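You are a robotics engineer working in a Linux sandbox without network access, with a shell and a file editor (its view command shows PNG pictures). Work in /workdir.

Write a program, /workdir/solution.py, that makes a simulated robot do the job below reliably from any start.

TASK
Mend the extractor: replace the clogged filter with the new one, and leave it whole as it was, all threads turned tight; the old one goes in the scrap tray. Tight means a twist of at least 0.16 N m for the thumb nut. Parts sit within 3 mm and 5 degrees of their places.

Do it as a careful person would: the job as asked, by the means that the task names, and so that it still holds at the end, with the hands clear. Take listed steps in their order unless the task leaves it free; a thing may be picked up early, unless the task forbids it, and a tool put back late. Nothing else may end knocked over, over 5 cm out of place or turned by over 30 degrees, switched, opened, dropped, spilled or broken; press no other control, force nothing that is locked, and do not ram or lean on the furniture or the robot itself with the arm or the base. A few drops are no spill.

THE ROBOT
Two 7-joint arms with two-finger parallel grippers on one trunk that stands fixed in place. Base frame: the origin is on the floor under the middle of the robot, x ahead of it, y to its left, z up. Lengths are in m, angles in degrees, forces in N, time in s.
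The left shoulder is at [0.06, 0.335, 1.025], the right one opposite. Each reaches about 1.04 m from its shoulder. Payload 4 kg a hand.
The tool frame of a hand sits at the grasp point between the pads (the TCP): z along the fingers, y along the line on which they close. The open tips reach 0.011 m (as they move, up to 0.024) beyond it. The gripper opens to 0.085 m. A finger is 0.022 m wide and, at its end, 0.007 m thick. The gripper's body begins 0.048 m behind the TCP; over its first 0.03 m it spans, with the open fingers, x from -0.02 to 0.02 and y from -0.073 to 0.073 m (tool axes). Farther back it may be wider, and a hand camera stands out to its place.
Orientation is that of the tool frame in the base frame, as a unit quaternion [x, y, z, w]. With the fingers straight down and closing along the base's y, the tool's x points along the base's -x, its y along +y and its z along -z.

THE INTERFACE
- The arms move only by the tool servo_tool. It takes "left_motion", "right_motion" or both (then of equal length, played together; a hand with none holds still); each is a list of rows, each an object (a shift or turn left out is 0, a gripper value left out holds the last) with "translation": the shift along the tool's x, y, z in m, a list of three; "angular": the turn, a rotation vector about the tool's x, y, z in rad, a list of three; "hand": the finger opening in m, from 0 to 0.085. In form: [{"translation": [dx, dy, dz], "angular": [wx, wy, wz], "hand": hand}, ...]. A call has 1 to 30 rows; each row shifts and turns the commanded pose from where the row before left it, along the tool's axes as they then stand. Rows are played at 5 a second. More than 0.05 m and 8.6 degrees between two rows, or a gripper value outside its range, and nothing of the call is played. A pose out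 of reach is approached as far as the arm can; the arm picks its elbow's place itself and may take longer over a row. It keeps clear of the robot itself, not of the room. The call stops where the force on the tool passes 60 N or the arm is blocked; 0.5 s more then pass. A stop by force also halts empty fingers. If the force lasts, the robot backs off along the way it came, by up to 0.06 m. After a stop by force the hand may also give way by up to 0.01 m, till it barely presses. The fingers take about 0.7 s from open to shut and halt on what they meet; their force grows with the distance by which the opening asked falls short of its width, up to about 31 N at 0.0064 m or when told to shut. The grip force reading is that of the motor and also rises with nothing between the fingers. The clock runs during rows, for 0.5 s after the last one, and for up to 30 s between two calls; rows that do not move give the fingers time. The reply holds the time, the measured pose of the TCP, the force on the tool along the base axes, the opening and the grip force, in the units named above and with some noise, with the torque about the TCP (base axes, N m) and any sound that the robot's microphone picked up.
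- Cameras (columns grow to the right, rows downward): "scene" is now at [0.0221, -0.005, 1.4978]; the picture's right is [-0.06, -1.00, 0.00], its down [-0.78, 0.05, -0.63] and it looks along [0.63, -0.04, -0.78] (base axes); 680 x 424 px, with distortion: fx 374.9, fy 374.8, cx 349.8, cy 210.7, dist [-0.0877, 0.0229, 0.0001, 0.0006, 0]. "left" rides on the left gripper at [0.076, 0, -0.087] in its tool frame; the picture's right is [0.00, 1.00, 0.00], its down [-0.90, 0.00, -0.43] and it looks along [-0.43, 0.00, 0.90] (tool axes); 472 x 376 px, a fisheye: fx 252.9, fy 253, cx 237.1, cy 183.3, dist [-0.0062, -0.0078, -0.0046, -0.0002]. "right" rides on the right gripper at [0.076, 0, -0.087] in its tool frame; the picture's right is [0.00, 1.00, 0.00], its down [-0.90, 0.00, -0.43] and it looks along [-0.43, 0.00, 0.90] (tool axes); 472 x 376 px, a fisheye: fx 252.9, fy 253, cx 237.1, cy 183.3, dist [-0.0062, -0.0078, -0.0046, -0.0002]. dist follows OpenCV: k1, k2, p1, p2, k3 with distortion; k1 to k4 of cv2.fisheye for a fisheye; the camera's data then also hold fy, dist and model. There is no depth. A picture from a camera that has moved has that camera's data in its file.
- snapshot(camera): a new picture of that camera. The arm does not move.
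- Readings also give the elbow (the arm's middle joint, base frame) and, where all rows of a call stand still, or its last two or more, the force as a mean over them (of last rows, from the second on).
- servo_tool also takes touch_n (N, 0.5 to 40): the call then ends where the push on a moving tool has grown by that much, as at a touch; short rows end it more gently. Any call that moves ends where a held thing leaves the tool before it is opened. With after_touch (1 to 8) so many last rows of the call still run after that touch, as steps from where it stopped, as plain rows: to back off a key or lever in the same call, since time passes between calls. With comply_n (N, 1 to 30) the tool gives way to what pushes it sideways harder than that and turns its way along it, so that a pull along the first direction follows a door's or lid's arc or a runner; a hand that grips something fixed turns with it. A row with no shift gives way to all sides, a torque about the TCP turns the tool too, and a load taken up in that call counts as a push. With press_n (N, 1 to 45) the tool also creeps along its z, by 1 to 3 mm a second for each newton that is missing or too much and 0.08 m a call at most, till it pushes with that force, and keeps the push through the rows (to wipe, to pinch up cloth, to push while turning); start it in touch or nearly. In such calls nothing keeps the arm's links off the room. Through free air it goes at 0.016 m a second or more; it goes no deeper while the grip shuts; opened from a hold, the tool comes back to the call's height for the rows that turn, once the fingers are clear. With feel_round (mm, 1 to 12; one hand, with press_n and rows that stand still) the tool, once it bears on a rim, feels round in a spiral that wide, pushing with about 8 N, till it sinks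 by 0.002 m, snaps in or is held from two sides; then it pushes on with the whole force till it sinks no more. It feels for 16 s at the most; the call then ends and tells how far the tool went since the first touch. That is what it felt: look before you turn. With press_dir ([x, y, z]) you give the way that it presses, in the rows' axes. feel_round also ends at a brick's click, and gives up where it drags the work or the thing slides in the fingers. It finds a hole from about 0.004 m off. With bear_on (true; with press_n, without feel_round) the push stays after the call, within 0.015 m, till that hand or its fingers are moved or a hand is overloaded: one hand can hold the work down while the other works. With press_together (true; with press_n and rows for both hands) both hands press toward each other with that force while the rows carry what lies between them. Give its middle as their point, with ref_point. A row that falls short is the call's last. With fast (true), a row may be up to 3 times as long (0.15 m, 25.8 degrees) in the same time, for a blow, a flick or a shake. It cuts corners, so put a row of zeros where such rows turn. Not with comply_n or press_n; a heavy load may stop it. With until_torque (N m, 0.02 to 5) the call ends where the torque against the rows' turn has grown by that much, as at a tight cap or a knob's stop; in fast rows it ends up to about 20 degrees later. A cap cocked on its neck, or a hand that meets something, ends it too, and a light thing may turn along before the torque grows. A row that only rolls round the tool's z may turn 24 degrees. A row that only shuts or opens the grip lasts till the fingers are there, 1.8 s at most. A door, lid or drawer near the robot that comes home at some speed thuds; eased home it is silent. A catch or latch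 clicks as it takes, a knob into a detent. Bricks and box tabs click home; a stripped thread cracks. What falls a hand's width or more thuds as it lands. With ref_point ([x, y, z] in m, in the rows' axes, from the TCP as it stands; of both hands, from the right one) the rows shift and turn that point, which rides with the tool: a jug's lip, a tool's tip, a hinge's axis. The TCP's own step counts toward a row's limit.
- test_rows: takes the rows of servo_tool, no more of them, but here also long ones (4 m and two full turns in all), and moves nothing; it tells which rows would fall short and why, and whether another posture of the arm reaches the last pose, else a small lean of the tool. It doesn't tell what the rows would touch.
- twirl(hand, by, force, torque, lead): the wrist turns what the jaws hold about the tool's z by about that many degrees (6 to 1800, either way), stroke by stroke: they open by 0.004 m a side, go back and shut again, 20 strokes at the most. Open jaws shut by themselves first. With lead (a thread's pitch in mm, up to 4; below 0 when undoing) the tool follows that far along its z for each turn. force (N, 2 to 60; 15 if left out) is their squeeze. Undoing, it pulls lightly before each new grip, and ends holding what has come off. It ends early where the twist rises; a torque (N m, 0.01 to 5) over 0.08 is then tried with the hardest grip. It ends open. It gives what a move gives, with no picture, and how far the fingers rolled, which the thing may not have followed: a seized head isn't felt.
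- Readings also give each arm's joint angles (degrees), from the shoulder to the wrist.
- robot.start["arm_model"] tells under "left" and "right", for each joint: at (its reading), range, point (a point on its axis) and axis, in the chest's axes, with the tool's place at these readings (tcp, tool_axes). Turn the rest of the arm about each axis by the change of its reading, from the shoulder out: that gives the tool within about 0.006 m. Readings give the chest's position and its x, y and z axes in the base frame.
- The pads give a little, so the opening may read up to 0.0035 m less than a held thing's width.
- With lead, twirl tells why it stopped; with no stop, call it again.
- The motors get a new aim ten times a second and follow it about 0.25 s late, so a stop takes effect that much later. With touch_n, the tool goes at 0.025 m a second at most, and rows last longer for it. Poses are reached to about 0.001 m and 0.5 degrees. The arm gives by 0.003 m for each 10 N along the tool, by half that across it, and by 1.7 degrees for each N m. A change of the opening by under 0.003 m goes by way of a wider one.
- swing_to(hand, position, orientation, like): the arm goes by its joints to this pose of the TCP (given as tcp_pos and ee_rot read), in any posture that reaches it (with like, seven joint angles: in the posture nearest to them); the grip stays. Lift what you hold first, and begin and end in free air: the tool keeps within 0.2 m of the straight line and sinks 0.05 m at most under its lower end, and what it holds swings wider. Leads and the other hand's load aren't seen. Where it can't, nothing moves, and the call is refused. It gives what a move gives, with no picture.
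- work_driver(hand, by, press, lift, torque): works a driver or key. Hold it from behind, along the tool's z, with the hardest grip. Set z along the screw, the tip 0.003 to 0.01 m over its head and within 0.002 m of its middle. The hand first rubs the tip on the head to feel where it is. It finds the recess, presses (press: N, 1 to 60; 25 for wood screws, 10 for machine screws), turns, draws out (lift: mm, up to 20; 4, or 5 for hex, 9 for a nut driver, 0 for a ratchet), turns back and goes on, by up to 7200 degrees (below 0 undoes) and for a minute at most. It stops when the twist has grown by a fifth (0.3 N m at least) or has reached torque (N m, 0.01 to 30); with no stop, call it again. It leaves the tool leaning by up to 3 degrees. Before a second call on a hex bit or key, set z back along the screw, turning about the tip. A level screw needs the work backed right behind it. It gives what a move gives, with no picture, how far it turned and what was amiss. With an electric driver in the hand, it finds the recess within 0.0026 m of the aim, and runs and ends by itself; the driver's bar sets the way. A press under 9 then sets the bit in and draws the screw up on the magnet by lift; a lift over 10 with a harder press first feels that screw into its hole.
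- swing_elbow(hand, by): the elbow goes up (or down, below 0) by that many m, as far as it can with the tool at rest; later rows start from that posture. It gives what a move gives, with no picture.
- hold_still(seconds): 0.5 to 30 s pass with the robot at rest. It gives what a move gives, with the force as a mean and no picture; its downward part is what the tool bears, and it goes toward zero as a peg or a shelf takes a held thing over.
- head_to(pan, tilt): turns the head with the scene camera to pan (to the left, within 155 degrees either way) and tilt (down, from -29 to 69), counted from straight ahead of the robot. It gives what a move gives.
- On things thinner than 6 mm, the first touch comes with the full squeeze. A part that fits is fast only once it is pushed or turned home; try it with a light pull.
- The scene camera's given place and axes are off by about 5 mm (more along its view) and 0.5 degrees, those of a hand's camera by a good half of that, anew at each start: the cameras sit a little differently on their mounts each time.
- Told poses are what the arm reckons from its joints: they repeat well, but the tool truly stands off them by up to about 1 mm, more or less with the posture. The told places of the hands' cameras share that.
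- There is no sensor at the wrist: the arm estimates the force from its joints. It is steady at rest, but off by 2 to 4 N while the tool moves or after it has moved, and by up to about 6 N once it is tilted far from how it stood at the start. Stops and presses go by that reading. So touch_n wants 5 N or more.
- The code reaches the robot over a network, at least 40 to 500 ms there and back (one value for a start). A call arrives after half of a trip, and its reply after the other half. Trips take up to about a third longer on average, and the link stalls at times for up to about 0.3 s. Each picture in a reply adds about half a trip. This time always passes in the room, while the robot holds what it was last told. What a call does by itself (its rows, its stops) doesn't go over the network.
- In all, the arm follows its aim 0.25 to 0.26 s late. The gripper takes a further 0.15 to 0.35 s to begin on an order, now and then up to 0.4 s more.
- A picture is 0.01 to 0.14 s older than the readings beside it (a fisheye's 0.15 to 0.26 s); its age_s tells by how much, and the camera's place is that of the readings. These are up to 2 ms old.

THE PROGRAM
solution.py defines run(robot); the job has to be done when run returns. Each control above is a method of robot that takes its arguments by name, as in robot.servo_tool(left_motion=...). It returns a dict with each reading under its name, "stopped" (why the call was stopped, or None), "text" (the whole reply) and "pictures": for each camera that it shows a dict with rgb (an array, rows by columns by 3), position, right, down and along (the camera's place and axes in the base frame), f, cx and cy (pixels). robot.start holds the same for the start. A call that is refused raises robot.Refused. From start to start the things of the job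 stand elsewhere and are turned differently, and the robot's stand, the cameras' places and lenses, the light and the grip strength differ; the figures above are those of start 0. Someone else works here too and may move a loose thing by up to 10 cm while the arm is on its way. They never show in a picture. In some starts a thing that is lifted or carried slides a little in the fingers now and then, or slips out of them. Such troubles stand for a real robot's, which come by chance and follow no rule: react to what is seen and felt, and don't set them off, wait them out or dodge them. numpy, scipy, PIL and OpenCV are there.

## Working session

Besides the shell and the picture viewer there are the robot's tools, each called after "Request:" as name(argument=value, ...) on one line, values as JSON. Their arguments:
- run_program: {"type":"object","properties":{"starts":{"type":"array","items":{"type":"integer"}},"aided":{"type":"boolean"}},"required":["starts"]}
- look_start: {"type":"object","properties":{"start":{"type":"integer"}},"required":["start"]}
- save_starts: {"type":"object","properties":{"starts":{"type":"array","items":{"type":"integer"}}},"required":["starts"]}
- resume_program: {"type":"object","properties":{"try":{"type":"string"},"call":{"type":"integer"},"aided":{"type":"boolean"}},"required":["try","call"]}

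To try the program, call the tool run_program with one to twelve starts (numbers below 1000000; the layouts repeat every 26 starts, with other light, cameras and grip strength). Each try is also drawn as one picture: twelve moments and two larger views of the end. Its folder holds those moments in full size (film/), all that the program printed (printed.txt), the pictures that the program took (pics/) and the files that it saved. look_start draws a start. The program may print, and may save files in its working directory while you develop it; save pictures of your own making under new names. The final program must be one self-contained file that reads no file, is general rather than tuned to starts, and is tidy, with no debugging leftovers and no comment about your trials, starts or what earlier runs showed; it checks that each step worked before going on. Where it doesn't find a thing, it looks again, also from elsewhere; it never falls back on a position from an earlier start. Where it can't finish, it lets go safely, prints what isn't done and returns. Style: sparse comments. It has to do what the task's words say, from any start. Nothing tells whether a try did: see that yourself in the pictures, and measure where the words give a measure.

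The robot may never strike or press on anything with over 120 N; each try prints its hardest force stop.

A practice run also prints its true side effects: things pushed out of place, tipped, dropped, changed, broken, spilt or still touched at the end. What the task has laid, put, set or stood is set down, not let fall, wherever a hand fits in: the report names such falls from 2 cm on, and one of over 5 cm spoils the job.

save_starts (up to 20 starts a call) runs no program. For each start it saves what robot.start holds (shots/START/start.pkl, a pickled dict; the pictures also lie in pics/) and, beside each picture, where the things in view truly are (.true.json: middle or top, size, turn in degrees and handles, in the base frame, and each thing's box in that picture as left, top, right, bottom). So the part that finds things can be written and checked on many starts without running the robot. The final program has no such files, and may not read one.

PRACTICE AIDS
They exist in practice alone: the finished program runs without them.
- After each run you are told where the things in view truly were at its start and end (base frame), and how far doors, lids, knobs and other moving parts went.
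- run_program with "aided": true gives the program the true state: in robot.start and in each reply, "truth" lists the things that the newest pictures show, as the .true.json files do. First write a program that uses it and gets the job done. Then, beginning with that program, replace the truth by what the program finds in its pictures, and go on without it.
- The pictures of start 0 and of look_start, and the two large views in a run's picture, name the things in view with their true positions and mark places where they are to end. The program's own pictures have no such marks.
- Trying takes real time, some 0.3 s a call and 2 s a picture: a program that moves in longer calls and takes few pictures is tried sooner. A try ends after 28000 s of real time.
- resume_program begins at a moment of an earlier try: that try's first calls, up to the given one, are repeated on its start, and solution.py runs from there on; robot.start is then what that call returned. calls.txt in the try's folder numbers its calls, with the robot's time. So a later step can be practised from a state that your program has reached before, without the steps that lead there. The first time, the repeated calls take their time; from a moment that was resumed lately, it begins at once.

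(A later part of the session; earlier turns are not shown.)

Request:
run_program(starts=[12,13,21,41,42,29,49,51,35,46,40,43], aided=true)

```text
start 12: the program ran to its end; ended at 972 s after 421 calls; force stops 0; side effects: none; picture: runs/023_start12/film.png
truly, at the start (base frame, m): new filter middle [0.641, -0.327, 0.752], turned -80.0 degrees; filter guard middle [0.598, -0.105, 0.83], turned -90.0 degrees; thumb nut middle [0.598, -0.032, 0.831], turned -90.0 degrees; thumb nut middle [0.598, -0.178, 0.831], turned -90.0 degrees; clogged filter middle [0.598, -0.105, 0.804], turned -90.0 degrees; scrap top [0.577, 0.078, 0.744], turned -92.0 degrees; scrap tray middle [0.577, 0.078, 0.755], turned -92.0 degrees; fume extractor middle [0.598, -0.105, 0.787], turned -90.0 degrees; green lead middle [0.473, 0.372, 0.742]; pink mailer left inner wall middle [0.548, -0.54, 0.741], turned to -0.0 degrees (shut 90.0, open 0.0); red lead middle [0.573, 0.372, 0.742]; pink mailer left wall top middle [0.548, -0.57, 0.741], turned to -0.0 degrees (shut 90.0, open 0.0)
truly, at the end (base frame, m): new filter middle [0.597, -0.105, 0.804], turned -91.0 degrees; filter guard middle [0.597, -0.105, 0.83], turned -91.0 degrees; thumb nut middle [0.598, -0.033, 0.831], turned 130.0 degrees; thumb nut middle [0.596, -0.179, 0.831], turned -53.0 degrees; clogged filter middle [0.564, 0.077, 0.756], turned -92.0 degrees; scrap top [0.577, 0.078, 0.744], turned -92.0 degrees; green lead middle [0.473, 0.372, 0.742]; green plug middle [0.451, 0.494, 0.746], turned -86.0 degrees; green plug middle [0.495, 0.494, 0.746], turned -98.0 degrees; red plug middle [0.551, 0.494, 0.746], turned -82.0 degrees; red lead middle [0.573, 0.372, 0.742]; pink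 mailer left inner wall middle [0.548, -0.54, 0.741], turned to -0.0 degrees (shut 90.0, open 0.0); red plug middle [0.595, 0.494, 0.746], turned -96.0 degrees; pink mailer left wall top middle [0.548, -0.57, 0.741], turned to -0.0 degrees (shut 90.0, open 0.0); pink mailer left front ear middle [0.47, -0.609, 0.741], turned to -0.0 degrees (shut 90.0, open 0.0); pink mailer left outer wall middle [0.548, -0.601, 0.741], turned to -0.0 degrees (shut 90.0, open 0.0)
truly, parts that move: pink mailer left inner wall turns from 90 (shut) to 0 (open) degrees: -0 at the start, -0 to -0 on the way, -0 at the end; pink mailer left wall top turns from 90 (shut) to 0 (open) degrees: -0 at the start, -0 to -0 on the way, -0 at the end; pink mailer left front ear turns from 90 (shut) to 0 (open) degrees: -0 at the start, -0 to -0 on the way, -0 at the end; pink mailer left outer wall turns from 90 (shut) to 0 (open) degrees: -0 at the start, -0 to -0 on the way, -0 at the end; pink mailer left back ear turns from 90 (shut) to 0 (open) degrees: 0 at the start, 0 to 0 on the way, 0 at the end; pink mailer front wall turns from 90 (shut) to 0 (open) degrees: 0 at the start, 0 to 0 on the way, 0 at the end; pink mailer left lid wing turns from 90 (shut) to 0 (open) degrees: 0 at the start, 0 to 0 on the way, 0 at the end
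Done: find the parts.
Done: calibrate the right camera.
Done: calibrate the left camera.
Done: take off the left thumb nut.
Done: take off the right thumb nut.
Done: take off the guard.
Done: put the clogged filter in the scrap tray.
Done: fit the new filter.
Done: fit the guard.
Done: fit and tighten the right thumb nut.
Done: fit and tighten the left thumb nut.
Done: see that the clogged filter is still in the scrap tray.
Done: clear the left hand.
Done: clear the right hand.

start 13: the program ran to its end; ended at 1005 s after 413 calls; force stops 0; side effects: none; picture: runs/023_start13/film.png
truly, at the start (base frame, m): new filter middle [0.588, -0.224, 0.752], turned 73.0 degrees; filter guard middle [0.648, -0.005, 0.83], turned -90.0 degrees; thumb nut middle [0.648, 0.068, 0.831], turned -90.0 degrees; thumb nut middle [0.648, -0.078, 0.831], turned -90.0 degrees; clogged filter middle [0.648, -0.005, 0.804], turned -90.0 degrees; scrap top [0.61, 0.203, 0.744], turned -100.0 degrees; scrap tray middle [0.61, 0.203, 0.755], turned -100.0 degrees; fume extractor middle [0.648, -0.005, 0.787], turned -90.0 degrees
truly, at the end (base frame, m): new filter middle [0.648, -0.005, 0.804], turned 91.0 degrees; filter guard middle [0.648, -0.005, 0.83], turned -90.0 degrees; thumb nut middle [0.648, 0.068, 0.831], turned -48.0 degrees; thumb nut middle [0.648, -0.078, 0.831], turned -48.0 degrees; clogged filter middle [0.598, 0.206, 0.756], turned -100.0 degrees; scrap top [0.61, 0.203, 0.744], turned -100.0 degrees; green lead middle [0.523, 0.472, 0.742]; pink mailer left front ear middle [0.52, -0.51, 0.741], turned to -0.0 degrees (shut 90.0, open 0.0); pink mailer left inner wall middle [0.598, -0.44, 0.741], turned to -0.0 degrees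 (shut 90.0, open 0.0); pink mailer left wall top middle [0.598, -0.47, 0.741], turned to -0.0 degrees (shut 90.0, open 0.0); green plug middle [0.501, 0.594, 0.746], turned -86.0 degrees; pink mailer left outer wall middle [0.598, -0.501, 0.741], turned to -0.0 degrees (shut 90.0, open 0.0); red lead middle [0.623, 0.472, 0.742]; green plug middle [0.545, 0.594, 0.746], turned -98.0 degrees; pink mailer front wall middle [0.519, -0.615, 0.741], turned to 0.0 degrees (shut 90.0, open 0.0); red plug middle [0.601, 0.594, 0.746], turned -82.0 degrees
truly, parts that move: pink mailer left front ear turns from 90 (shut) to 0 (open) degrees: -0 at the start, -0 to -0 on the way, -0 at the end; pink mailer left inner wall turns from 90 (shut) to 0 (open) degrees: -0 at the start, -0 to -0 on the way, -0 at the end; pink mailer left wall top turns from 90 (shut) to 0 (open) degrees: -0 at the start, -0 to -0 on the way, -0 at the end; pink mailer left outer wall turns from 90 (shut) to 0 (open) degrees: -0 at the start, -0 to -0 on the way, -0 at the end; pink mailer front wall turns from 90 (shut) to 0 (open) degrees: 0 at the start, 0 to 0 on the way, 0 at the end; pink mailer left back ear turns from 90 (shut) to 0 (open) degrees: 0 at the start, 0 to 0 on the way, 0 at the end; pink mailer left lid wing turns from 90 (shut) to 0 (open) degrees: 0 at the start, 0 to 0 on the way, 0 at the end; pink mailer lid turns from 90 (shut) to 0 (open) degrees: -0 at the start, -0 to -0 on the way, -0 at the end
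Done: find the parts.
Done: calibrate the right camera.
Done: calibrate the left camera.
Done: take off the left thumb nut.
Done: take off the right thumb nut.
Done: take off the guard.
Done: put the clogged filter in the scrap tray.
Done: fit the new filter.
Done: fit the guard.
Done: fit and tighten the right thumb nut.
Done: fit and tighten the left thumb nut.
Done: see that the clogged filter is still in the scrap tray.
Done: clear the left hand.
Done: clear the right hand.

start 21: the program ran to its end; ended at 1072 s after 455 calls; force stops 0; side effects: none; picture: runs/023_start21/film.png
truly, at the start (base frame, m): new filter middle [0.557, -0.276, 0.752], turned -35.0 degrees; filter guard middle [0.598, -0.055, 0.83], turned -90.0 degrees; thumb nut middle [0.598, 0.018, 0.831], turned -90.0 degrees; thumb nut middle [0.598, -0.128, 0.831], turned -90.0 degrees; clogged filter middle [0.598, -0.055, 0.804], turned -90.0 degrees; scrap top [0.589, 0.173, 0.744], turned -88.0 degrees; fume extractor middle [0.598, -0.055, 0.787], turned -90.0 degrees; scrap tray middle [0.589, 0.173, 0.755], turned -88.0 degrees; pink mailer left inner wall middle [0.548, -0.49, 0.741], turned to -0.0 degrees (shut 90.0, open 0.0); green lead middle [0.473, 0.422, 0.742]; pink mailer left wall top middle [0.548, -0.52, 0.741], turned to -0.0 degrees (shut 90.0, open 0.0); red lead middle [0.573, 0.422, 0.742]; pink mailer left outer wall middle [0.548, -0.551, 0.741], turned to -0.0 degrees (shut 90.0, open 0.0); pink mailer left front ear middle [0.47, -0.559, 0.741], turned to -0.0 degrees (shut 90.0, open 0.0)
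truly, at the end (base frame, m): new filter middle [0.596, -0.058, 0.804], turned -91.0 degrees; filter guard middle [0.597, -0.058, 0.83], turned -91.0 degrees; thumb nut middle [0.597, 0.015, 0.831], turned -55.0 degrees; thumb nut middle [0.595, -0.131, 0.831], turned -105.0 degrees; clogged filter middle [0.577, 0.171, 0.756], turned -89.0 degrees; scrap top [0.59, 0.173, 0.744], turned -88.0 degrees; green lead middle [0.473, 0.422, 0.742]; green plug middle [0.451, 0.544, 0.746], turned -86.0 degrees; red lead middle [0.573, 0.422, 0.742]; green plug middle [0.495, 0.544, 0.746], turned -98.0 degrees; pink mailer left inner wall middle [0.548, -0.49, 0.741], turned to -0.0 degrees (shut 90.0, open 0.0); pink mailer left front ear middle [0.47, -0.559, 0.741], turned to -0.0 degrees (shut 90.0, open 0.0); pink mailer left wall top middle [0.548, -0.52, 0.741], turned to -0.0 degrees (shut 90.0, open 0.0); red plug middle [0.551, 0.544, 0.746], turned -82.0 degrees; pink mailer left outer wall middle [0.548, -0.551, 0.741], turned to -0.0 degrees (shut 90.0, open 0.0); red plug middle [0.595, 0.544, 0.746], turned -96.0 degrees
truly, parts that move: pink mailer left inner wall turns from 90 (shut) to 0 (open) degrees: -0 at the start, -0 to -0 on the way, -0 at the end; pink mailer left wall top turns from 90 (shut) to 0 (open) degrees: -0 at the start, -0 to -0 on the way, -0 at the end; pink mailer left outer wall turns from 90 (shut) to 0 (open) degrees: -0 at the start, -0 to -0 on the way, -0 at the end; pink mailer left front ear turns from 90 (shut) to 0 (open) degrees: -0 at the start, -0 to -0 on the way, -0 at the end; pink mailer left back ear turns from 90 (shut) to 0 (open) degrees: 0 at the start, 0 to 0 on the way, 0 at the end; pink mailer front wall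 turns from 90 (shut) to 0 (open) degrees: 0 at the start, 0 to 0 on the way, 0 at the end; pink mailer left lid wing turns from 90 (shut) to 0 (open) degrees: 0 at the start, 0 to 0 on the way, 0 at the end
Done: find the parts.
Done: calibrate the right camera.
Done: calibrate the left camera.
Done: take off the left thumb nut.
Done: take off the right thumb nut.
Done: take off the guard.
Done: put the clogged filter in the scrap tray.
Trying to fit the new filter: the new filter slipped out of the fingers
Done: fit the new filter.
Done: fit the guard.
Done: fit and tighten the right thumb nut.
Done: fit and tighten the left thumb nut.
Done: see that the clogged filter is still in the scrap tray.
Done: clear the left hand.
Done: clear the right hand.

start 41: the program ran to its end; ended at 1065 s after 412 calls; force stops 0; side effects: none; picture: runs/023_start41/film.png
truly, at the start (base frame, m): new filter middle [0.718, -0.299, 0.752], turned -130.0 degrees; filter guard middle [0.698, -0.055, 0.83], turned -90.0 degrees; thumb nut middle [0.698, 0.018, 0.831], turned -90.0 degrees; thumb nut middle [0.698, -0.128, 0.831], turned -90.0 degrees; clogged filter middle [0.698, -0.055, 0.804], turned -90.0 degrees; scrap top [0.632, 0.147, 0.744], turned -94.0 degrees; scrap tray middle [0.632, 0.147, 0.755], turned -94.0 degrees; fume extractor middle [0.698, -0.055, 0.787], turned -90.0 degrees; green lead middle [0.573, 0.422, 0.742]; red lead middle [0.673, 0.422, 0.742]; pink mailer left inner wall middle [0.648, -0.49, 0.741], turned to -0.0 degrees (shut 90.0, open 0.0); pink mailer left wall top middle [0.648, -0.52, 0.741], turned to -0.0 degrees (shut 90.0, open 0.0)
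truly, at the end (base frame, m): new filter middle [0.698, -0.056, 0.804], turned -90.0 degrees; filter guard middle [0.698, -0.055, 0.83], turned -90.0 degrees; thumb nut middle [0.698, 0.018, 0.831], turned -137.0 degrees; thumb nut middle [0.698, -0.128, 0.831], turned -46.0 degrees; clogged filter middle [0.619, 0.147, 0.756], turned -94.0 degrees; scrap top [0.632, 0.147, 0.744], turned -94.0 degrees; green lead middle [0.573, 0.422, 0.742]; green plug middle [0.551, 0.544, 0.746], turned -86.0 degrees; green plug middle [0.595, 0.544, 0.746], turned -98.0 degrees; pink mailer left front ear middle [0.57, -0.559, 0.741], turned to -0.0 degrees (shut 90.0, open 0.0); pink mailer left inner wall middle [0.648, -0.49, 0.741], turned to -0.0 degrees (shut 90.0, open 0.0); red lead middle [0.673, 0.422, 0.742]; pink mailer left wall top middle [0.648, -0.52, 0.741], turned to -0.0 degrees (shut 90.0, open 0.0); red plug middle [0.651, 0.544, 0.746], turned -82.0 degrees; pink mailer left outer wall middle [0.648, -0.551, 0.741], turned to -0.0 degrees (shut 90.0, open 0.0); pink mailer front wall middle [0.569, -0.665, 0.741], turned to 0.0 degrees (shut 90.0, open 0.0)
truly, parts that move: pink mailer left inner wall turns from 90 (shut) to 0 (open) degrees: -0 at the start, -0 to -0 on the way, -0 at the end; pink mailer left wall top turns from 90 (shut) to 0 (open) degrees: -0 at the start, -0 to -0 on the way, -0 at the end; pink mailer left front ear turns from 90 (shut) to 0 (open) degrees: -0 at the start, -0 to -0 on the way, -0 at the end; pink mailer left outer wall turns from 90 (shut) to 0 (open) degrees: -0 at the start, -0 to -0 on the way, -0 at the end; pink mailer front wall turns from 90 (shut) to 0 (open) degrees: 0 at the start, 0 to 0 on the way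, 0 at the end; pink mailer left back ear turns from 90 (shut) to 0 (open) degrees: 0 at the start, 0 to 0 on the way, 0 at the end; pink mailer left lid wing turns from 90 (shut) to 0 (open) degrees: 0 at the start, 0 to 0 on the way, 0 at the end
Done: find the parts.
Done: calibrate the right camera.
Done: calibrate the left camera.
Done: take off the left thumb nut.
Done: take off the right thumb nut.
Done: take off the guard.
Done: put the clogged filter in the scrap tray.
Done: fit the new filter.
Done: fit the guard.
Done: fit and tighten the right thumb nut.
Done: fit and tighten the left thumb nut.
Done: see that the clogged filter is still in the scrap tray.
Done: clear the left hand.
Done: clear the right hand.

start 42: the program ran to its end; ended at 1009 s after 411 calls; force stops 0; side effects: none; picture: runs/023_start42/film.png
truly, at the start (base frame, m): new filter middle [0.714, -0.141, 0.752], turned 9.0 degrees; filter guard middle [0.698, 0.095, 0.83], turned -90.0 degrees; thumb nut middle [0.698, 0.168, 0.831], turned -90.0 degrees; thumb nut middle [0.698, 0.022, 0.831], turned -90.0 degrees; clogged filter middle [0.698, 0.095, 0.804], turned -90.0 degrees; scrap top [0.635, 0.276, 0.744], turned -91.0 degrees; scrap tray middle [0.635, 0.276, 0.755], turned -91.0 degrees; green lead middle [0.573, 0.572, 0.742]; red lead middle [0.673, 0.572, 0.742]; fume extractor middle [0.698, 0.095, 0.787], turned -90.0 degrees; green plug middle [0.551, 0.694, 0.746], turned -86.0 degrees; green plug middle [0.595, 0.694, 0.746], turned -98.0 degrees; red plug middle [0.651, 0.694, 0.746], turned -82.0 degrees; red plug middle [0.695, 0.694, 0.746], turned -96.0 degrees
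truly, at the end (base frame, m): new filter middle [0.697, 0.095, 0.804], turned 90.0 degrees; filter guard middle [0.697, 0.095, 0.83], turned -90.0 degrees; thumb nut middle [0.697, 0.168, 0.831], turned -51.0 degrees; thumb nut middle [0.698, 0.022, 0.831], turned 153.0 degrees; clogged filter middle [0.623, 0.276, 0.756], turned -91.0 degrees; scrap top [0.635, 0.276, 0.744], turned -91.0 degrees; pink mailer left front ear middle [0.57, -0.41, 0.741], turned to -0.0 degrees (shut 90.0, open 0.0); pink mailer front wall middle [0.569, -0.515, 0.741], turned to 0.0 degrees (shut 90.0, open 0.0); pink mailer left outer wall middle [0.648, -0.401, 0.741], turned to -0.0 degrees (shut 90.0, open 0.0); green lead middle [0.573, 0.572, 0.742]; pink mailer left wall top middle [0.648, -0.37, 0.741], turned to -0.0 degrees (shut 90.0, open 0.0); pink mailer left inner wall middle [0.648, -0.34, 0.741], turned to -0.0 degrees (shut 90.0, open 0.0); scrap tray middle [0.635, 0.276, 0.755], turned -91.0 degrees; pink mailer middle [0.648, -0.515, 0.741], turned -90.0 degrees; pink mailer right front ear middle [0.57, -0.621, 0.741], turned to -0.0 degrees (shut 90.0, open 0.0); red lead middle [0.673, 0.572, 0.742]
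truly, parts that move: pink mailer left front ear turns from 90 (shut) to 0 (open) degrees: -0 at the start, -0 to -0 on the way, -0 at the end; pink mailer front wall turns from 90 (shut) to 0 (open) degrees: 0 at the start, 0 to 0 on the way, 0 at the end; pink mailer left outer wall turns from 90 (shut) to 0 (open) degrees: -0 at the start, -0 to -0 on the way, -0 at the end; pink mailer left wall top turns from 90 (shut) to 0 (open) degrees: -0 at the start, -0 to -0 on the way, -0 at the end; pink mailer left inner wall turns from 90 (shut) to 0 (open) degrees: -0 at the start, -0 to -0 on the way, -0 at the end; pink mailer right front ear turns from 90 (shut) to 0 (open) degrees: -0 at the start, -0 to -0 on the way, -0 at the end; pink mailer left back ear turns from 90 (shut) to 0 (open) degrees: 0 at the start, 0 to 0 on the way, 0 at the end; pink mailer left lid wing turns from 90 (shut) to 0 (open) degrees: 0 at the start, 0 to 0 on the way, 0 at the end
Done: find the parts.
Done: calibrate the left camera.
Done: calibrate the right camera.
Done: take off the left thumb nut.
Done: take off the right thumb nut.
Done: take off the guard.
Done: put the clogged filter in the scrap tray.
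Done: fit the new filter.
Done: fit the guard.
Done: fit and tighten the right thumb nut.
Done: fit and tighten the left thumb nut.
Done: see that the clogged filter is still in the scrap tray.
Done: clear the left hand.
Done: clear the right hand.

start 29: the program ran to its end; ended at 907 s after 405 calls; force stops 0; side effects: none; picture: runs/023_start29/film.png
truly, at the start (base frame, m): new filter middle [0.611, -0.206, 0.752], turned 24.0 degrees; filter guard middle [0.698, -0.005, 0.83], turned -90.0 degrees; thumb nut middle [0.698, 0.068, 0.831], turned -90.0 degrees; thumb nut middle [0.698, -0.078, 0.831], turned -90.0 degrees; clogged filter middle [0.698, -0.005, 0.804], turned -90.0 degrees; scrap top [0.651, 0.186, 0.744], turned -82.0 degrees; pink mailer left inner wall middle [0.648, -0.44, 0.741], turned to -0.0 degrees (shut 90.0, open 0.0); pink mailer left front ear middle [0.57, -0.51, 0.741], turned to -0.0 degrees (shut 90.0, open 0.0); pink mailer left wall top middle [0.648, -0.47, 0.741], turned to -0.0 degrees (shut 90.0, open 0.0); pink mailer left outer wall middle [0.648, -0.501, 0.741], turned to -0.0 degrees (shut 90.0, open 0.0); fume extractor middle [0.698, -0.005, 0.787], turned -90.0 degrees; scrap tray middle [0.651, 0.186, 0.755], turned -82.0 degrees
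truly, at the end (base frame, m): new filter middle [0.697, -0.005, 0.804], turned 90.0 degrees; filter guard middle [0.697, -0.004, 0.83], turned -90.0 degrees; thumb nut middle [0.697, 0.068, 0.831], turned -49.0 degrees; thumb nut middle [0.698, -0.078, 0.831], turned -49.0 degrees; clogged filter middle [0.64, 0.184, 0.756], turned -82.0 degrees; scrap top [0.651, 0.186, 0.744], turned -82.0 degrees; green lead middle [0.573, 0.472, 0.742]; pink mailer left front ear middle [0.57, -0.51, 0.741], turned to -0.0 degrees (shut 90.0, open 0.0); pink mailer left inner wall middle [0.648, -0.44, 0.741], turned to -0.0 degrees (shut 90.0, open 0.0); green plug middle [0.551, 0.594, 0.746], turned -86.0 degrees; pink mailer left wall top middle [0.648, -0.47, 0.741], turned to -0.0 degrees (shut 90.0, open 0.0); pink mailer left outer wall middle [0.648, -0.501, 0.741], turned to -0.0 degrees (shut 90.0, open 0.0); green plug middle [0.595, 0.594, 0.746], turned -98.0 degrees; pink mailer front wall middle [0.569, -0.615, 0.741], turned to 0.0 degrees (shut 90.0, open 0.0); red lead middle [0.673, 0.472, 0.742]; red plug middle [0.651, 0.594, 0.746], turned -82.0 degrees
truly, parts that move: pink mailer left inner wall turns from 90 (shut) to 0 (open) degrees: -0 at the start, -0 to -0 on the way, -0 at the end; pink mailer left front ear turns from 90 (shut) to 0 (open) degrees: -0 at the start, -0 to -0 on the way, -0 at the end; pink mailer left wall top turns from 90 (shut) to 0 (open) degrees: -0 at the start, -0 to -0 on the way, -0 at the end; pink mailer left outer wall turns from 90 (shut) to 0 (open) degrees: -0 at the start, -0 to -0 on the way, -0 at the end; pink mailer front wall turns from 90 (shut) to 0 (open) degrees: 0 at the start, 0 to 0 on the way, 0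 at the end; pink mailer left back ear turns from 90 (shut) to 0 (open) degrees: 0 at the start, 0 to 0 on the way, 0 at the end; pink mailer left lid wing turns from 90 (shut) to 0 (open) degrees: 0 at the start, 0 to 0 on the way, 0 at the end
Done: find the parts.
Done: calibrate the right camera.
Done: calibrate the left camera.
Done: take off the left thumb nut.
Done: take off the right thumb nut.
Done: take off the guard.
Done: put the clogged filter in the scrap tray.
Done: fit the new filter.
Done: fit the guard.
Done: fit and tighten the right thumb nut.
Done: fit and tighten the left thumb nut.
Done: see that the clogged filter is still in the scrap tray.
Done: clear the left hand.
Done: clear the right hand.

start 49: the program ran to its end; ended at 1062 s after 438 calls; force stops 0; side effects: none; picture: runs/023_start49/film.png
truly, at the start (base frame, m): new filter middle [0.715, -0.133, 0.752], turned 107.0 degrees; filter guard middle [0.698, 0.095, 0.83], turned -90.0 degrees; thumb nut middle [0.698, 0.168, 0.831], turned -90.0 degrees; thumb nut middle [0.698, 0.022, 0.831], turned -90.0 degrees; clogged filter middle [0.698, 0.095, 0.804], turned -90.0 degrees; scrap top [0.641, 0.321, 0.744], turned -93.0 degrees; scrap tray middle [0.641, 0.321, 0.755], turned -93.0 degrees; pink mailer left inner wall middle [0.648, -0.34, 0.741], turned to -0.0 degrees (shut 90.0, open 0.0); pink mailer left front ear middle [0.57, -0.41, 0.741], turned to -0.0 degrees (shut 90.0, open 0.0); fume extractor middle [0.698, 0.095, 0.787], turned -90.0 degrees; pink mailer left wall top middle [0.648, -0.37, 0.741], turned to -0.0 degrees (shut 90.0, open 0.0); green lead middle [0.573, 0.572, 0.742]
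truly, at the end (base frame, m): new filter middle [0.698, 0.095, 0.804], turned 90.0 degrees; filter guard middle [0.698, 0.095, 0.83], turned -90.0 degrees; thumb nut middle [0.698, 0.168, 0.831], turned -46.0 degrees; thumb nut middle [0.697, 0.022, 0.831], turned 171.0 degrees; clogged filter middle [0.628, 0.322, 0.756], turned -93.0 degrees; scrap top [0.641, 0.321, 0.744], turned -93.0 degrees; pink mailer left front ear middle [0.57, -0.41, 0.741], turned to -0.0 degrees (shut 90.0, open 0.0); pink mailer front wall middle [0.569, -0.515, 0.741], turned to 0.0 degrees (shut 90.0, open 0.0); scrap tray middle [0.641, 0.321, 0.755], turned -93.0 degrees; green lead middle [0.573, 0.572, 0.742]; pink mailer left outer wall middle [0.648, -0.401, 0.741], turned to -0.0 degrees (shut 90.0, open 0.0); pink mailer left wall top middle [0.648, -0.37, 0.741], turned to -0.0 degrees (shut 90.0, open 0.0); pink mailer left inner wall middle [0.648, -0.34, 0.741], turned to -0.0 degrees (shut 90.0, open 0.0); pink mailer middle [0.648, -0.515, 0.741], turned -90.0 degrees; pink mailer right front ear middle [0.57, -0.621, 0.741], turned to -0.0 degrees (shut 90.0, open 0.0); red lead middle [0.673, 0.572, 0.742]
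truly, parts that move: pink mailer left inner wall turns from 90 (shut) to 0 (open) degrees: -0 at the start, -0 to -0 on the way, -0 at the end; pink mailer left front ear turns from 90 (shut) to 0 (open) degrees: -0 at the start, -0 to -0 on the way, -0 at the end; pink mailer left wall top turns from 90 (shut) to 0 (open) degrees: -0 at the start, -0 to -0 on the way, -0 at the end; pink mailer front wall turns from 90 (shut) to 0 (open) degrees: 0 at the start, 0 to 0 on the way, 0 at the end; pink mailer left outer wall turns from 90 (shut) to 0 (open) degrees: -0 at the start, -0 to -0 on the way, -0 at the end; pink mailer right front ear turns from 90 (shut) to 0 (open) degrees: -0 at the start, -0 to -0 on the way, -0 at the end; pink mailer left back ear turns from 90 (shut) to 0 (open) degrees: 0 at the start, 0 to 0 on the way, 0 at the end; pink mailer left lid wing turns from 90 (shut) to 0 (open) degrees: 0 at the start, 0 to 0 on the way, 0 at the end
Done: find the parts.
Done: calibrate the left camera.
Done: calibrate the right camera.
Done: take off the left thumb nut.
Done: take off the right thumb nut.
Done: take off the guard.
Done: put the clogged filter in the scrap tray.
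Done: fit the new filter.
Done: fit the guard.
Done: fit and tighten the right thumb nut.
Done: fit and tighten the left thumb nut.
Done: see that the clogged filter is still in the scrap tray.
Done: clear the left hand.
Done: clear the right hand.

start 51: the program ran to its end; ended at 935 s after 406 calls; force stops 0; side effects: none; picture: runs/023_start51/film.png
truly, at the start (base frame, m): new filter middle [0.736, -0.309, 0.752], turned 88.0 degrees; filter guard middle [0.698, -0.105, 0.83], turned -90.0 degrees; thumb nut middle [0.698, -0.032, 0.831], turned -90.0 degrees; thumb nut middle [0.698, -0.178, 0.831], turned -90.0 degrees; clogged filter middle [0.698, -0.105, 0.804], turned -90.0 degrees; scrap top [0.673, 0.096, 0.744], turned -95.0 degrees; scrap tray middle [0.673, 0.096, 0.755], turned -95.0 degrees; green lead middle [0.573, 0.372, 0.742]; fume extractor middle [0.698, -0.105, 0.787], turned -90.0 degrees; red lead middle [0.673, 0.372, 0.742]; pink mailer left inner wall middle [0.648, -0.54, 0.741], turned to -0.0 degrees (shut 90.0, open 0.0)
truly, at the end (base frame, m): new filter middle [0.698, -0.104, 0.804], turned 91.0 degrees; filter guard middle [0.698, -0.104, 0.83], turned -90.0 degrees; thumb nut middle [0.697, -0.032, 0.831], turned 133.0 degrees; thumb nut middle [0.698, -0.178, 0.831], turned -47.0 degrees; clogged filter middle [0.662, 0.097, 0.756], turned -95.0 degrees; scrap top [0.673, 0.096, 0.744], turned -95.0 degrees; green lead middle [0.573, 0.372, 0.742]; green plug middle [0.551, 0.494, 0.746], turned -86.0 degrees; green plug middle [0.595, 0.494, 0.746], turned -98.0 degrees; red plug middle [0.651, 0.494, 0.746], turned -82.0 degrees; red lead middle [0.673, 0.372, 0.742]; pink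 mailer left front ear middle [0.57, -0.61, 0.741], turned to -0.0 degrees (shut 90.0, open 0.0); pink mailer left inner wall middle [0.648, -0.54, 0.741], turned to -0.0 degrees (shut 90.0, open 0.0); pink mailer left wall top middle [0.648, -0.57, 0.741], turned to -0.0 degrees (shut 90.0, open 0.0); red plug middle [0.695, 0.494, 0.746], turned -96.0 degrees; pink mailer left outer wall middle [0.648, -0.601, 0.741], turned to -0.0 degrees (shut 90.0, open 0.0)
truly, parts that move: pink mailer left inner wall turns from 90 (shut) to 0 (open) degrees: -0 at the start, -0 to -0 on the way, -0 at the end; pink mailer left front ear turns from 90 (shut) to 0 (open) degrees: -0 at the start, -0 to -0 on the way, -0 at the end; pink mailer left wall top turns from 90 (shut) to 0 (open) degrees: -0 at the start, -0 to -0 on the way, -0 at the end; pink mailer left outer wall turns from 90 (shut) to 0 (open) degrees: -0 at the start, -0 to -0 on the way, -0 at the end; pink mailer left back ear turns from 90 (shut) to 0 (open) degrees: 0 at the start, 0 to 0 on the way, 0 at the end; pink mailer front wall turns from 90 (shut) to 0 (open) degrees: 0 at the start, 0 to 0 on the way, 0 at the end; pink mailer left lid wing turns from 90 (shut) to 0 (open) degrees: 0 at the start, 0 to 0 on the way, 0 at the end
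Done: find the parts.
Done: calibrate the right camera.
Done: calibrate the left camera.
Done: take off the left thumb nut.
Done: take off the right thumb nut.
Done: take off the guard.
Done: put the clogged filter in the scrap tray.
Done: fit the new filter.
Done: fit the guard.
Done: fit and tighten the right thumb nut.
Done: fit and tighten the left thumb nut.
Done: see that the clogged filter is still in the scrap tray.
Done: clear the left hand.
Done: clear the right hand.

start 35: the program ran to its end; ended at 1062 s after 405 calls; force stops 0; side effects: none; picture: runs/023_start35/film.png
truly, at the start (base frame, m): new filter middle [0.603, -0.299, 0.752], turned 10.0 degrees; filter guard middle [0.648, -0.055, 0.83], turned -90.0 degrees; thumb nut middle [0.648, 0.018, 0.831], turned -90.0 degrees; thumb nut middle [0.648, -0.128, 0.831], turned -90.0 degrees; clogged filter middle [0.648, -0.055, 0.804], turned -90.0 degrees; scrap top [0.687, 0.148, 0.744], turned -85.0 degrees; fume extractor middle [0.648, -0.055, 0.787], turned -90.0 degrees; scrap tray middle [0.687, 0.148, 0.755], turned -85.0 degrees; green lead middle [0.523, 0.422, 0.742]
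truly, at the end (base frame, m): new filter middle [0.647, -0.055, 0.804], turned 90.0 degrees; filter guard middle [0.647, -0.054, 0.83], turned -90.0 degrees; thumb nut middle [0.646, 0.019, 0.831], turned -52.0 degrees; thumb nut middle [0.647, -0.127, 0.831], turned -46.0 degrees; clogged filter middle [0.675, 0.146, 0.756], turned -85.0 degrees; scrap top [0.687, 0.148, 0.744], turned -85.0 degrees; green lead middle [0.523, 0.422, 0.742]; green plug middle [0.501, 0.544, 0.746], turned -86.0 degrees; green plug middle [0.545, 0.544, 0.746], turned -98.0 degrees; pink mailer left front ear middle [0.52, -0.56, 0.741], turned to -0.0 degrees (shut 90.0, open 0.0); pink mailer left inner wall middle [0.598, -0.49, 0.741], turned to -0.0 degrees (shut 90.0, open 0.0); red lead middle [0.623, 0.422, 0.742]; pink mailer left wall top middle [0.598, -0.52, 0.741], turned to -0.0 degrees (shut 90.0, open 0.0); red plug middle [0.601, 0.544, 0.746], turned -82.0 degrees; pink mailer left outer wall middle [0.598, -0.551, 0.741], turned to -0.0 degrees (shut 90.0, open 0.0); red plug middle [0.645, 0.544, 0.746], turned -96.0 degrees
truly, parts that move: pink mailer left front ear turns from 90 (shut) to 0 (open) degrees: -0 at the start, -0 to -0 on the way, -0 at the end; pink mailer left inner wall turns from 90 (shut) to 0 (open) degrees: -0 at the start, -0 to -0 on the way, -0 at the end; pink mailer left wall top turns from 90 (shut) to 0 (open) degrees: -0 at the start, -0 to -0 on the way, -0 at the end; pink mailer left outer wall turns from 90 (shut) to 0 (open) degrees: -0 at the start, -0 to -0 on the way, -0 at the end; pink mailer front wall turns from 90 (shut) to 0 (open) degrees: 0 at the start, 0 to 0 on the way, 0 at the end; pink mailer left back ear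 turns from 90 (shut) to 0 (open) degrees: 0 at the start, 0 to 0 on the way, 0 at the end; pink mailer left lid wing turns from 90 (shut) to 0 (open) degrees: 0 at the start, 0 to 0 on the way, 0 at the end
Done: find the parts.
Done: calibrate the right camera.
Done: calibrate the left camera.
Done: take off the left thumb nut.
Done: take off the right thumb nut.
Done: take off the guard.
Done: put the clogged filter in the scrap tray.
Done: fit the new filter.
Done: fit the guard.
Done: fit and tighten the right thumb nut.
Done: fit and tighten the left thumb nut.
Done: see that the clogged filter is still in the scrap tray.
Done: clear the left hand.
Done: clear the right hand.

start 46: the program ran to its end; ended at 1203 s after 522 calls; force stops 0; side effects: none; picture: runs/023_start46/film.png
truly, at the start (base frame, m): new filter middle [0.593, -0.23, 0.752], turned -35.0 degrees; filter guard middle [0.648, -0.005, 0.83], turned -90.0 degrees; thumb nut middle [0.648, 0.068, 0.831], turned -90.0 degrees; thumb nut middle [0.648, -0.078, 0.831], turned -90.0 degrees; clogged filter middle [0.648, -0.005, 0.804], turned -90.0 degrees; scrap top [0.601, 0.204, 0.744], turned -79.0 degrees; pink mailer left inner wall middle [0.598, -0.44, 0.741], turned to -0.0 degrees (shut 90.0, open 0.0); scrap tray middle [0.601, 0.204, 0.755], turned -79.0 degrees; fume extractor middle [0.648, -0.005, 0.787], turned -90.0 degrees; pink mailer left wall top middle [0.598, -0.47, 0.741], turned to -0.0 degrees (shut 90.0, open 0.0); pink mailer left front ear middle [0.52, -0.51, 0.741], turned to -0.0 degrees (shut 90.0, open 0.0); pink mailer left outer wall middle [0.598, -0.501, 0.741], turned to -0.0 degrees (shut 90.0, open 0.0)
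truly, at the end (base frame, m): new filter middle [0.649, -0.004, 0.804], turned -90.0 degrees; filter guard middle [0.648, -0.004, 0.83], turned -90.0 degrees; thumb nut middle [0.648, 0.068, 0.831], turned 158.0 degrees; thumb nut middle [0.648, -0.078, 0.831], turned -54.0 degrees; clogged filter middle [0.59, 0.201, 0.756], turned -78.0 degrees; scrap top [0.601, 0.204, 0.744], turned -79.0 degrees; green lead middle [0.523, 0.472, 0.742]; pink mailer left front ear middle [0.52, -0.51, 0.741], turned to -0.0 degrees (shut 90.0, open 0.0); pink mailer left inner wall middle [0.598, -0.44, 0.741], turned to -0.0 degrees (shut 90.0, open 0.0); pink mailer left wall top middle [0.598, -0.47, 0.741], turned to -0.0 degrees (shut 90.0, open 0.0); pink mailer left outer wall middle [0.598, -0.501, 0.741], turned to -0.0 degrees (shut 90.0, open 0.0); green plug middle [0.501, 0.594, 0.746], turned -86.0 degrees; red lead middle [0.623, 0.472, 0.742]; green plug middle [0.545, 0.594, 0.746], turned -98.0 degrees; pink mailer front wall middle [0.519, -0.615, 0.741], turned to 0.0 degrees (shut 90.0, open 0.0); scrap tray middle [0.601, 0.204, 0.755], turned -79.0 degrees
truly, parts that move: pink mailer left inner wall turns from 90 (shut) to 0 (open) degrees: -0 at the start, -0 to -0 on the way, -0 at the end; pink mailer left wall top turns from 90 (shut) to 0 (open) degrees: -0 at the start, -0 to -0 on the way, -0 at the end; pink mailer left front ear turns from 90 (shut) to 0 (open) degrees: -0 at the start, -0 to -0 on the way, -0 at the end; pink mailer left outer wall turns from 90 (shut) to 0 (open) degrees: -0 at the start, -0 to -0 on the way, -0 at the end; pink mailer front wall turns from 90 (shut) to 0 (open) degrees: 0 at the start, 0 to 0 on the way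, 0 at the end; pink mailer left back ear turns from 90 (shut) to 0 (open) degrees: 0 at the start, 0 to 0 on the way, 0 at the end; pink mailer left lid wing turns from 90 (shut) to 0 (open) degrees: 0 at the start, 0 to 0 on the way, 0 at the end; pink mailer lid turns from 90 (shut) to 0 (open) degrees: -0 at the start, -0 to -0 on the way, -0 at the end
Done: find the parts.
Done: calibrate the right camera.
Done: calibrate the left camera.
Done: take off the left thumb nut.
Done: take off the right thumb nut.
Done: take off the guard.
Done: put the clogged filter in the scrap tray.
Trying to fit the new filter: the new filter slipped out of the fingers
Trying to fit the new filter: the fingers do not get down beside the new filter
Trying to fit the new filter: the fingers did not close on the new filter
Trying to fit the new filter: the fingers do not get down beside the new filter
Done: fit the new filter.
Done: fit the guard.
Done: fit and tighten the right thumb nut.
Done: fit and tighten the left thumb nut.
Done: see that the clogged filter is still in the scrap tray.
Done: clear the left hand.
Done: clear the right hand.

start 40: the program ran to its end; ended at 1040 s after 419 calls; force stops 0; side effects: none; picture: runs/023_start40/film.png
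truly, at the start (base frame, m): new filter middle [0.693, -0.257, 0.752], turned -148.0 degrees; filter guard middle [0.698, -0.055, 0.83], turned -90.0 degrees; thumb nut middle [0.698, 0.018, 0.831], turned -90.0 degrees; thumb nut middle [0.698, -0.128, 0.831], turned -90.0 degrees; clogged filter middle [0.698, -0.055, 0.804], turned -90.0 degrees; scrap top [0.679, 0.135, 0.744], turned -93.0 degrees; scrap tray middle [0.679, 0.135, 0.755], turned -93.0 degrees; fume extractor middle [0.698, -0.055, 0.787], turned -90.0 degrees
truly, at the end (base frame, m): new filter middle [0.697, -0.056, 0.804], turned -91.0 degrees; filter guard middle [0.697, -0.055, 0.83], turned -90.0 degrees; thumb nut middle [0.697, 0.018, 0.831], turned -46.0 degrees; thumb nut middle [0.697, -0.128, 0.831], turned -48.0 degrees; clogged filter middle [0.667, 0.135, 0.756], turned -93.0 degrees; scrap top [0.679, 0.135, 0.744], turned -93.0 degrees; green lead middle [0.573, 0.422, 0.742]; green plug middle [0.551, 0.544, 0.746], turned -86.0 degrees; pink mailer left front ear middle [0.57, -0.559, 0.741], turned to -0.0 degrees (shut 90.0, open 0.0); green plug middle [0.595, 0.544, 0.746], turned -98.0 degrees; pink mailer left inner wall middle [0.648, -0.49, 0.741], turned to -0.0 degrees (shut 90.0, open 0.0); red lead middle [0.673, 0.422, 0.742]; pink mailer left wall top middle [0.648, -0.52, 0.741], turned to -0.0 degrees (shut 90.0, open 0.0); red plug middle [0.651, 0.544, 0.746], turned -82.0 degrees; pink mailer left outer wall middle [0.648, -0.551, 0.741], turned to -0.0 degrees (shut 90.0, open 0.0); pink mailer front wall middle [0.569, -0.665, 0.741], turned to 0.0 degrees (shut 90.0, open 0.0)
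truly, parts that move: pink mailer left front ear turns from 90 (shut) to 0 (open) degrees: -0 at the start, -0 to -0 on the way, -0 at the end; pink mailer left inner wall turns from 90 (shut) to 0 (open) degrees: -0 at the start, -0 to -0 on the way, -0 at the end; pink mailer left wall top turns from 90 (shut) to 0 (open) degrees: -0 at the start, -0 to -0 on the way, -0 at the end; pink mailer left outer wall turns from 90 (shut) to 0 (open) degrees: -0 at the start, -0 to -0 on the way, -0 at the end; pink mailer front wall turns from 90 (shut) to 0 (open) degrees: 0 at the start, 0 to 0 on the way, 0 at the end; pink mailer left back ear turns from 90 (shut) to 0 (open) degrees: 0 at the start, 0 to 0 on the way, 0 at the end; pink mailer left lid wing turns from 90 (shut) to 0 (open) degrees: 0 at the start, 0 to 0 on the way, 0 at the end; pink mailer back wall turns from 90 (shut) to 0 (open) degrees: -0 at the start, -0 to -0 on the way, -0 at the end
Done: find the parts.
Done: calibrate the right camera.
Done: calibrate the left camera.
Done: take off the left thumb nut.
Done: take off the right thumb nut.
Done: take off the guard.
Done: put the clogged filter in the scrap tray.
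Trying to fit the new filter: the new filter is no longer there
Done: fit the new filter.
Done: fit the guard.
Done: fit and tighten the right thumb nut.
Done: fit and tighten the left thumb nut.
Done: see that the clogged filter is still in the scrap tray.
Done: clear the left hand.
Done: clear the right hand.

start 43: the program ran to its end; ended at 978 s after 419 calls; force stops 0; side effects: none; picture: runs/023_start43/film.png
truly, at the start (base frame, m): new filter middle [0.704, -0.318, 0.752], turned 125.0 degrees; filter guard middle [0.698, -0.005, 0.83], turned -90.0 degrees; thumb nut middle [0.698, 0.068, 0.831], turned -90.0 degrees; thumb nut middle [0.698, -0.078, 0.831], turned -90.0 degrees; clogged filter middle [0.698, -0.005, 0.804], turned -90.0 degrees; scrap top [0.731, 0.188, 0.744], turned -89.0 degrees; fume extractor middle [0.698, -0.005, 0.787], turned -90.0 degrees; pink mailer left inner wall middle [0.648, -0.44, 0.741], turned to -0.0 degrees (shut 90.0, open 0.0); pink mailer left wall top middle [0.648, -0.47, 0.741], turned to -0.0 degrees (shut 90.0, open 0.0); pink mailer left front ear middle [0.57, -0.51, 0.741], turned to -0.0 degrees (shut 90.0, open 0.0); pink mailer left outer wall middle [0.648, -0.501, 0.741], turned to -0.0 degrees (shut 90.0, open 0.0)
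truly, at the end (base frame, m): new filter middle [0.699, -0.004, 0.804], turned 91.0 degrees; filter guard middle [0.698, -0.004, 0.83], turned -89.0 degrees; thumb nut middle [0.697, 0.068, 0.831], turned -77.0 degrees; thumb nut middle [0.699, -0.078, 0.831], turned -49.0 degrees; clogged filter middle [0.719, 0.188, 0.756], turned -89.0 degrees; scrap top [0.731, 0.188, 0.744], turned -89.0 degrees; green lead middle [0.573, 0.472, 0.742]; pink mailer left front ear middle [0.57, -0.51, 0.741], turned to -0.0 degrees (shut 90.0, open 0.0); green plug middle [0.551, 0.594, 0.746], turned -86.0 degrees; pink mailer left inner wall middle [0.648, -0.44, 0.741], turned to -0.0 degrees (shut 90.0, open 0.0); pink mailer left wall top middle [0.648, -0.47, 0.741], turned to -0.0 degrees (shut 90.0, open 0.0); pink mailer left outer wall middle [0.648, -0.501, 0.741], turned to -0.0 degrees (shut 90.0, open 0.0); green plug middle [0.595, 0.594, 0.746], turned -98.0 degrees; pink mailer front wall middle [0.569, -0.615, 0.741], turned to 0.0 degrees (shut 90.0, open 0.0); red lead middle [0.673, 0.472, 0.742]; red plug middle [0.651, 0.594, 0.746], turned -82.0 degrees
truly, parts that move: pink mailer left inner wall turns from 90 (shut) to 0 (open) degrees: -0 at the start, -0 to -0 on the way, -0 at the end; pink mailer left wall top turns from 90 (shut) to 0 (open) degrees: -0 at the start, -0 to -0 on the way, -0 at the end; pink mailer left front ear turns from 90 (shut) to 0 (open) degrees: -0 at the start, -0 to -0 on the way, -0 at the end; pink mailer left outer wall turns from 90 (shut) to 0 (open) degrees: -0 at the start, -0 to -0 on the way, -0 at the end; pink mailer front wall turns from 90 (shut) to 0 (open) degrees: 0 at the start, 0 to 0 on the way,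 0 at the end; pink mailer left back ear turns from 90 (shut) to 0 (open) degrees: 0 at the start, 0 to 0 on the way, 0 at the end; pink mailer left lid wing turns from 90 (shut) to 0 (open) degrees: 0 at the start, 0 to 0 on the way, 0 at the end; pink mailer back wall turns from 90 (shut) to 0 (open) degrees: -0 at the start, -0 to -0 on the way, -0 at the end
Done: find the parts.
Done: calibrate the right camera.
Done: calibrate the left camera.
Done: take off the left thumb nut.
Done: take off the right thumb nut.
Done: take off the guard.
Done: put the clogged filter in the scrap tray.
Done: fit the new filter.
Trying to fit the guard: the guard slipped out of the fingers
Done: fit the guard.
Done: fit and tighten the right thumb nut.
Done: fit and tighten the left thumb nut.
Done: see that the clogged filter is still in the scrap tray.
Done: clear the left hand.
Done: clear the right hand.
```

```bash
cd /workdir; ls; cat build.sh; wc -l src/*; ls runs 2>/dev/null | tail -5; ls -d *0[12][0-9]* | tail -20
```

```text
__pycache__
build.sh
dev
pics
runs
shots
solution.py
src
start0
#!/bin/bash
cd /workdir; cat src/a_vision.py src/b_arm.py src/c_job.py > dev/sol.py
grep -v DBG dev/sol.py > solution.py; [ "$1" = final ] || cat src/z_debug.py >> solution.py
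python -m py_compile solution.py && wc -l solution.py
  458 src/a_vision.py
  165 src/b_arm.py
  949 src/c_job.py
   87 src/z_debug.py
 1659 total
023_start42
023_start43
023_start46
023_start49
023_start51ls: cannot access '*0[12][0-9]*': No such file or directory
```

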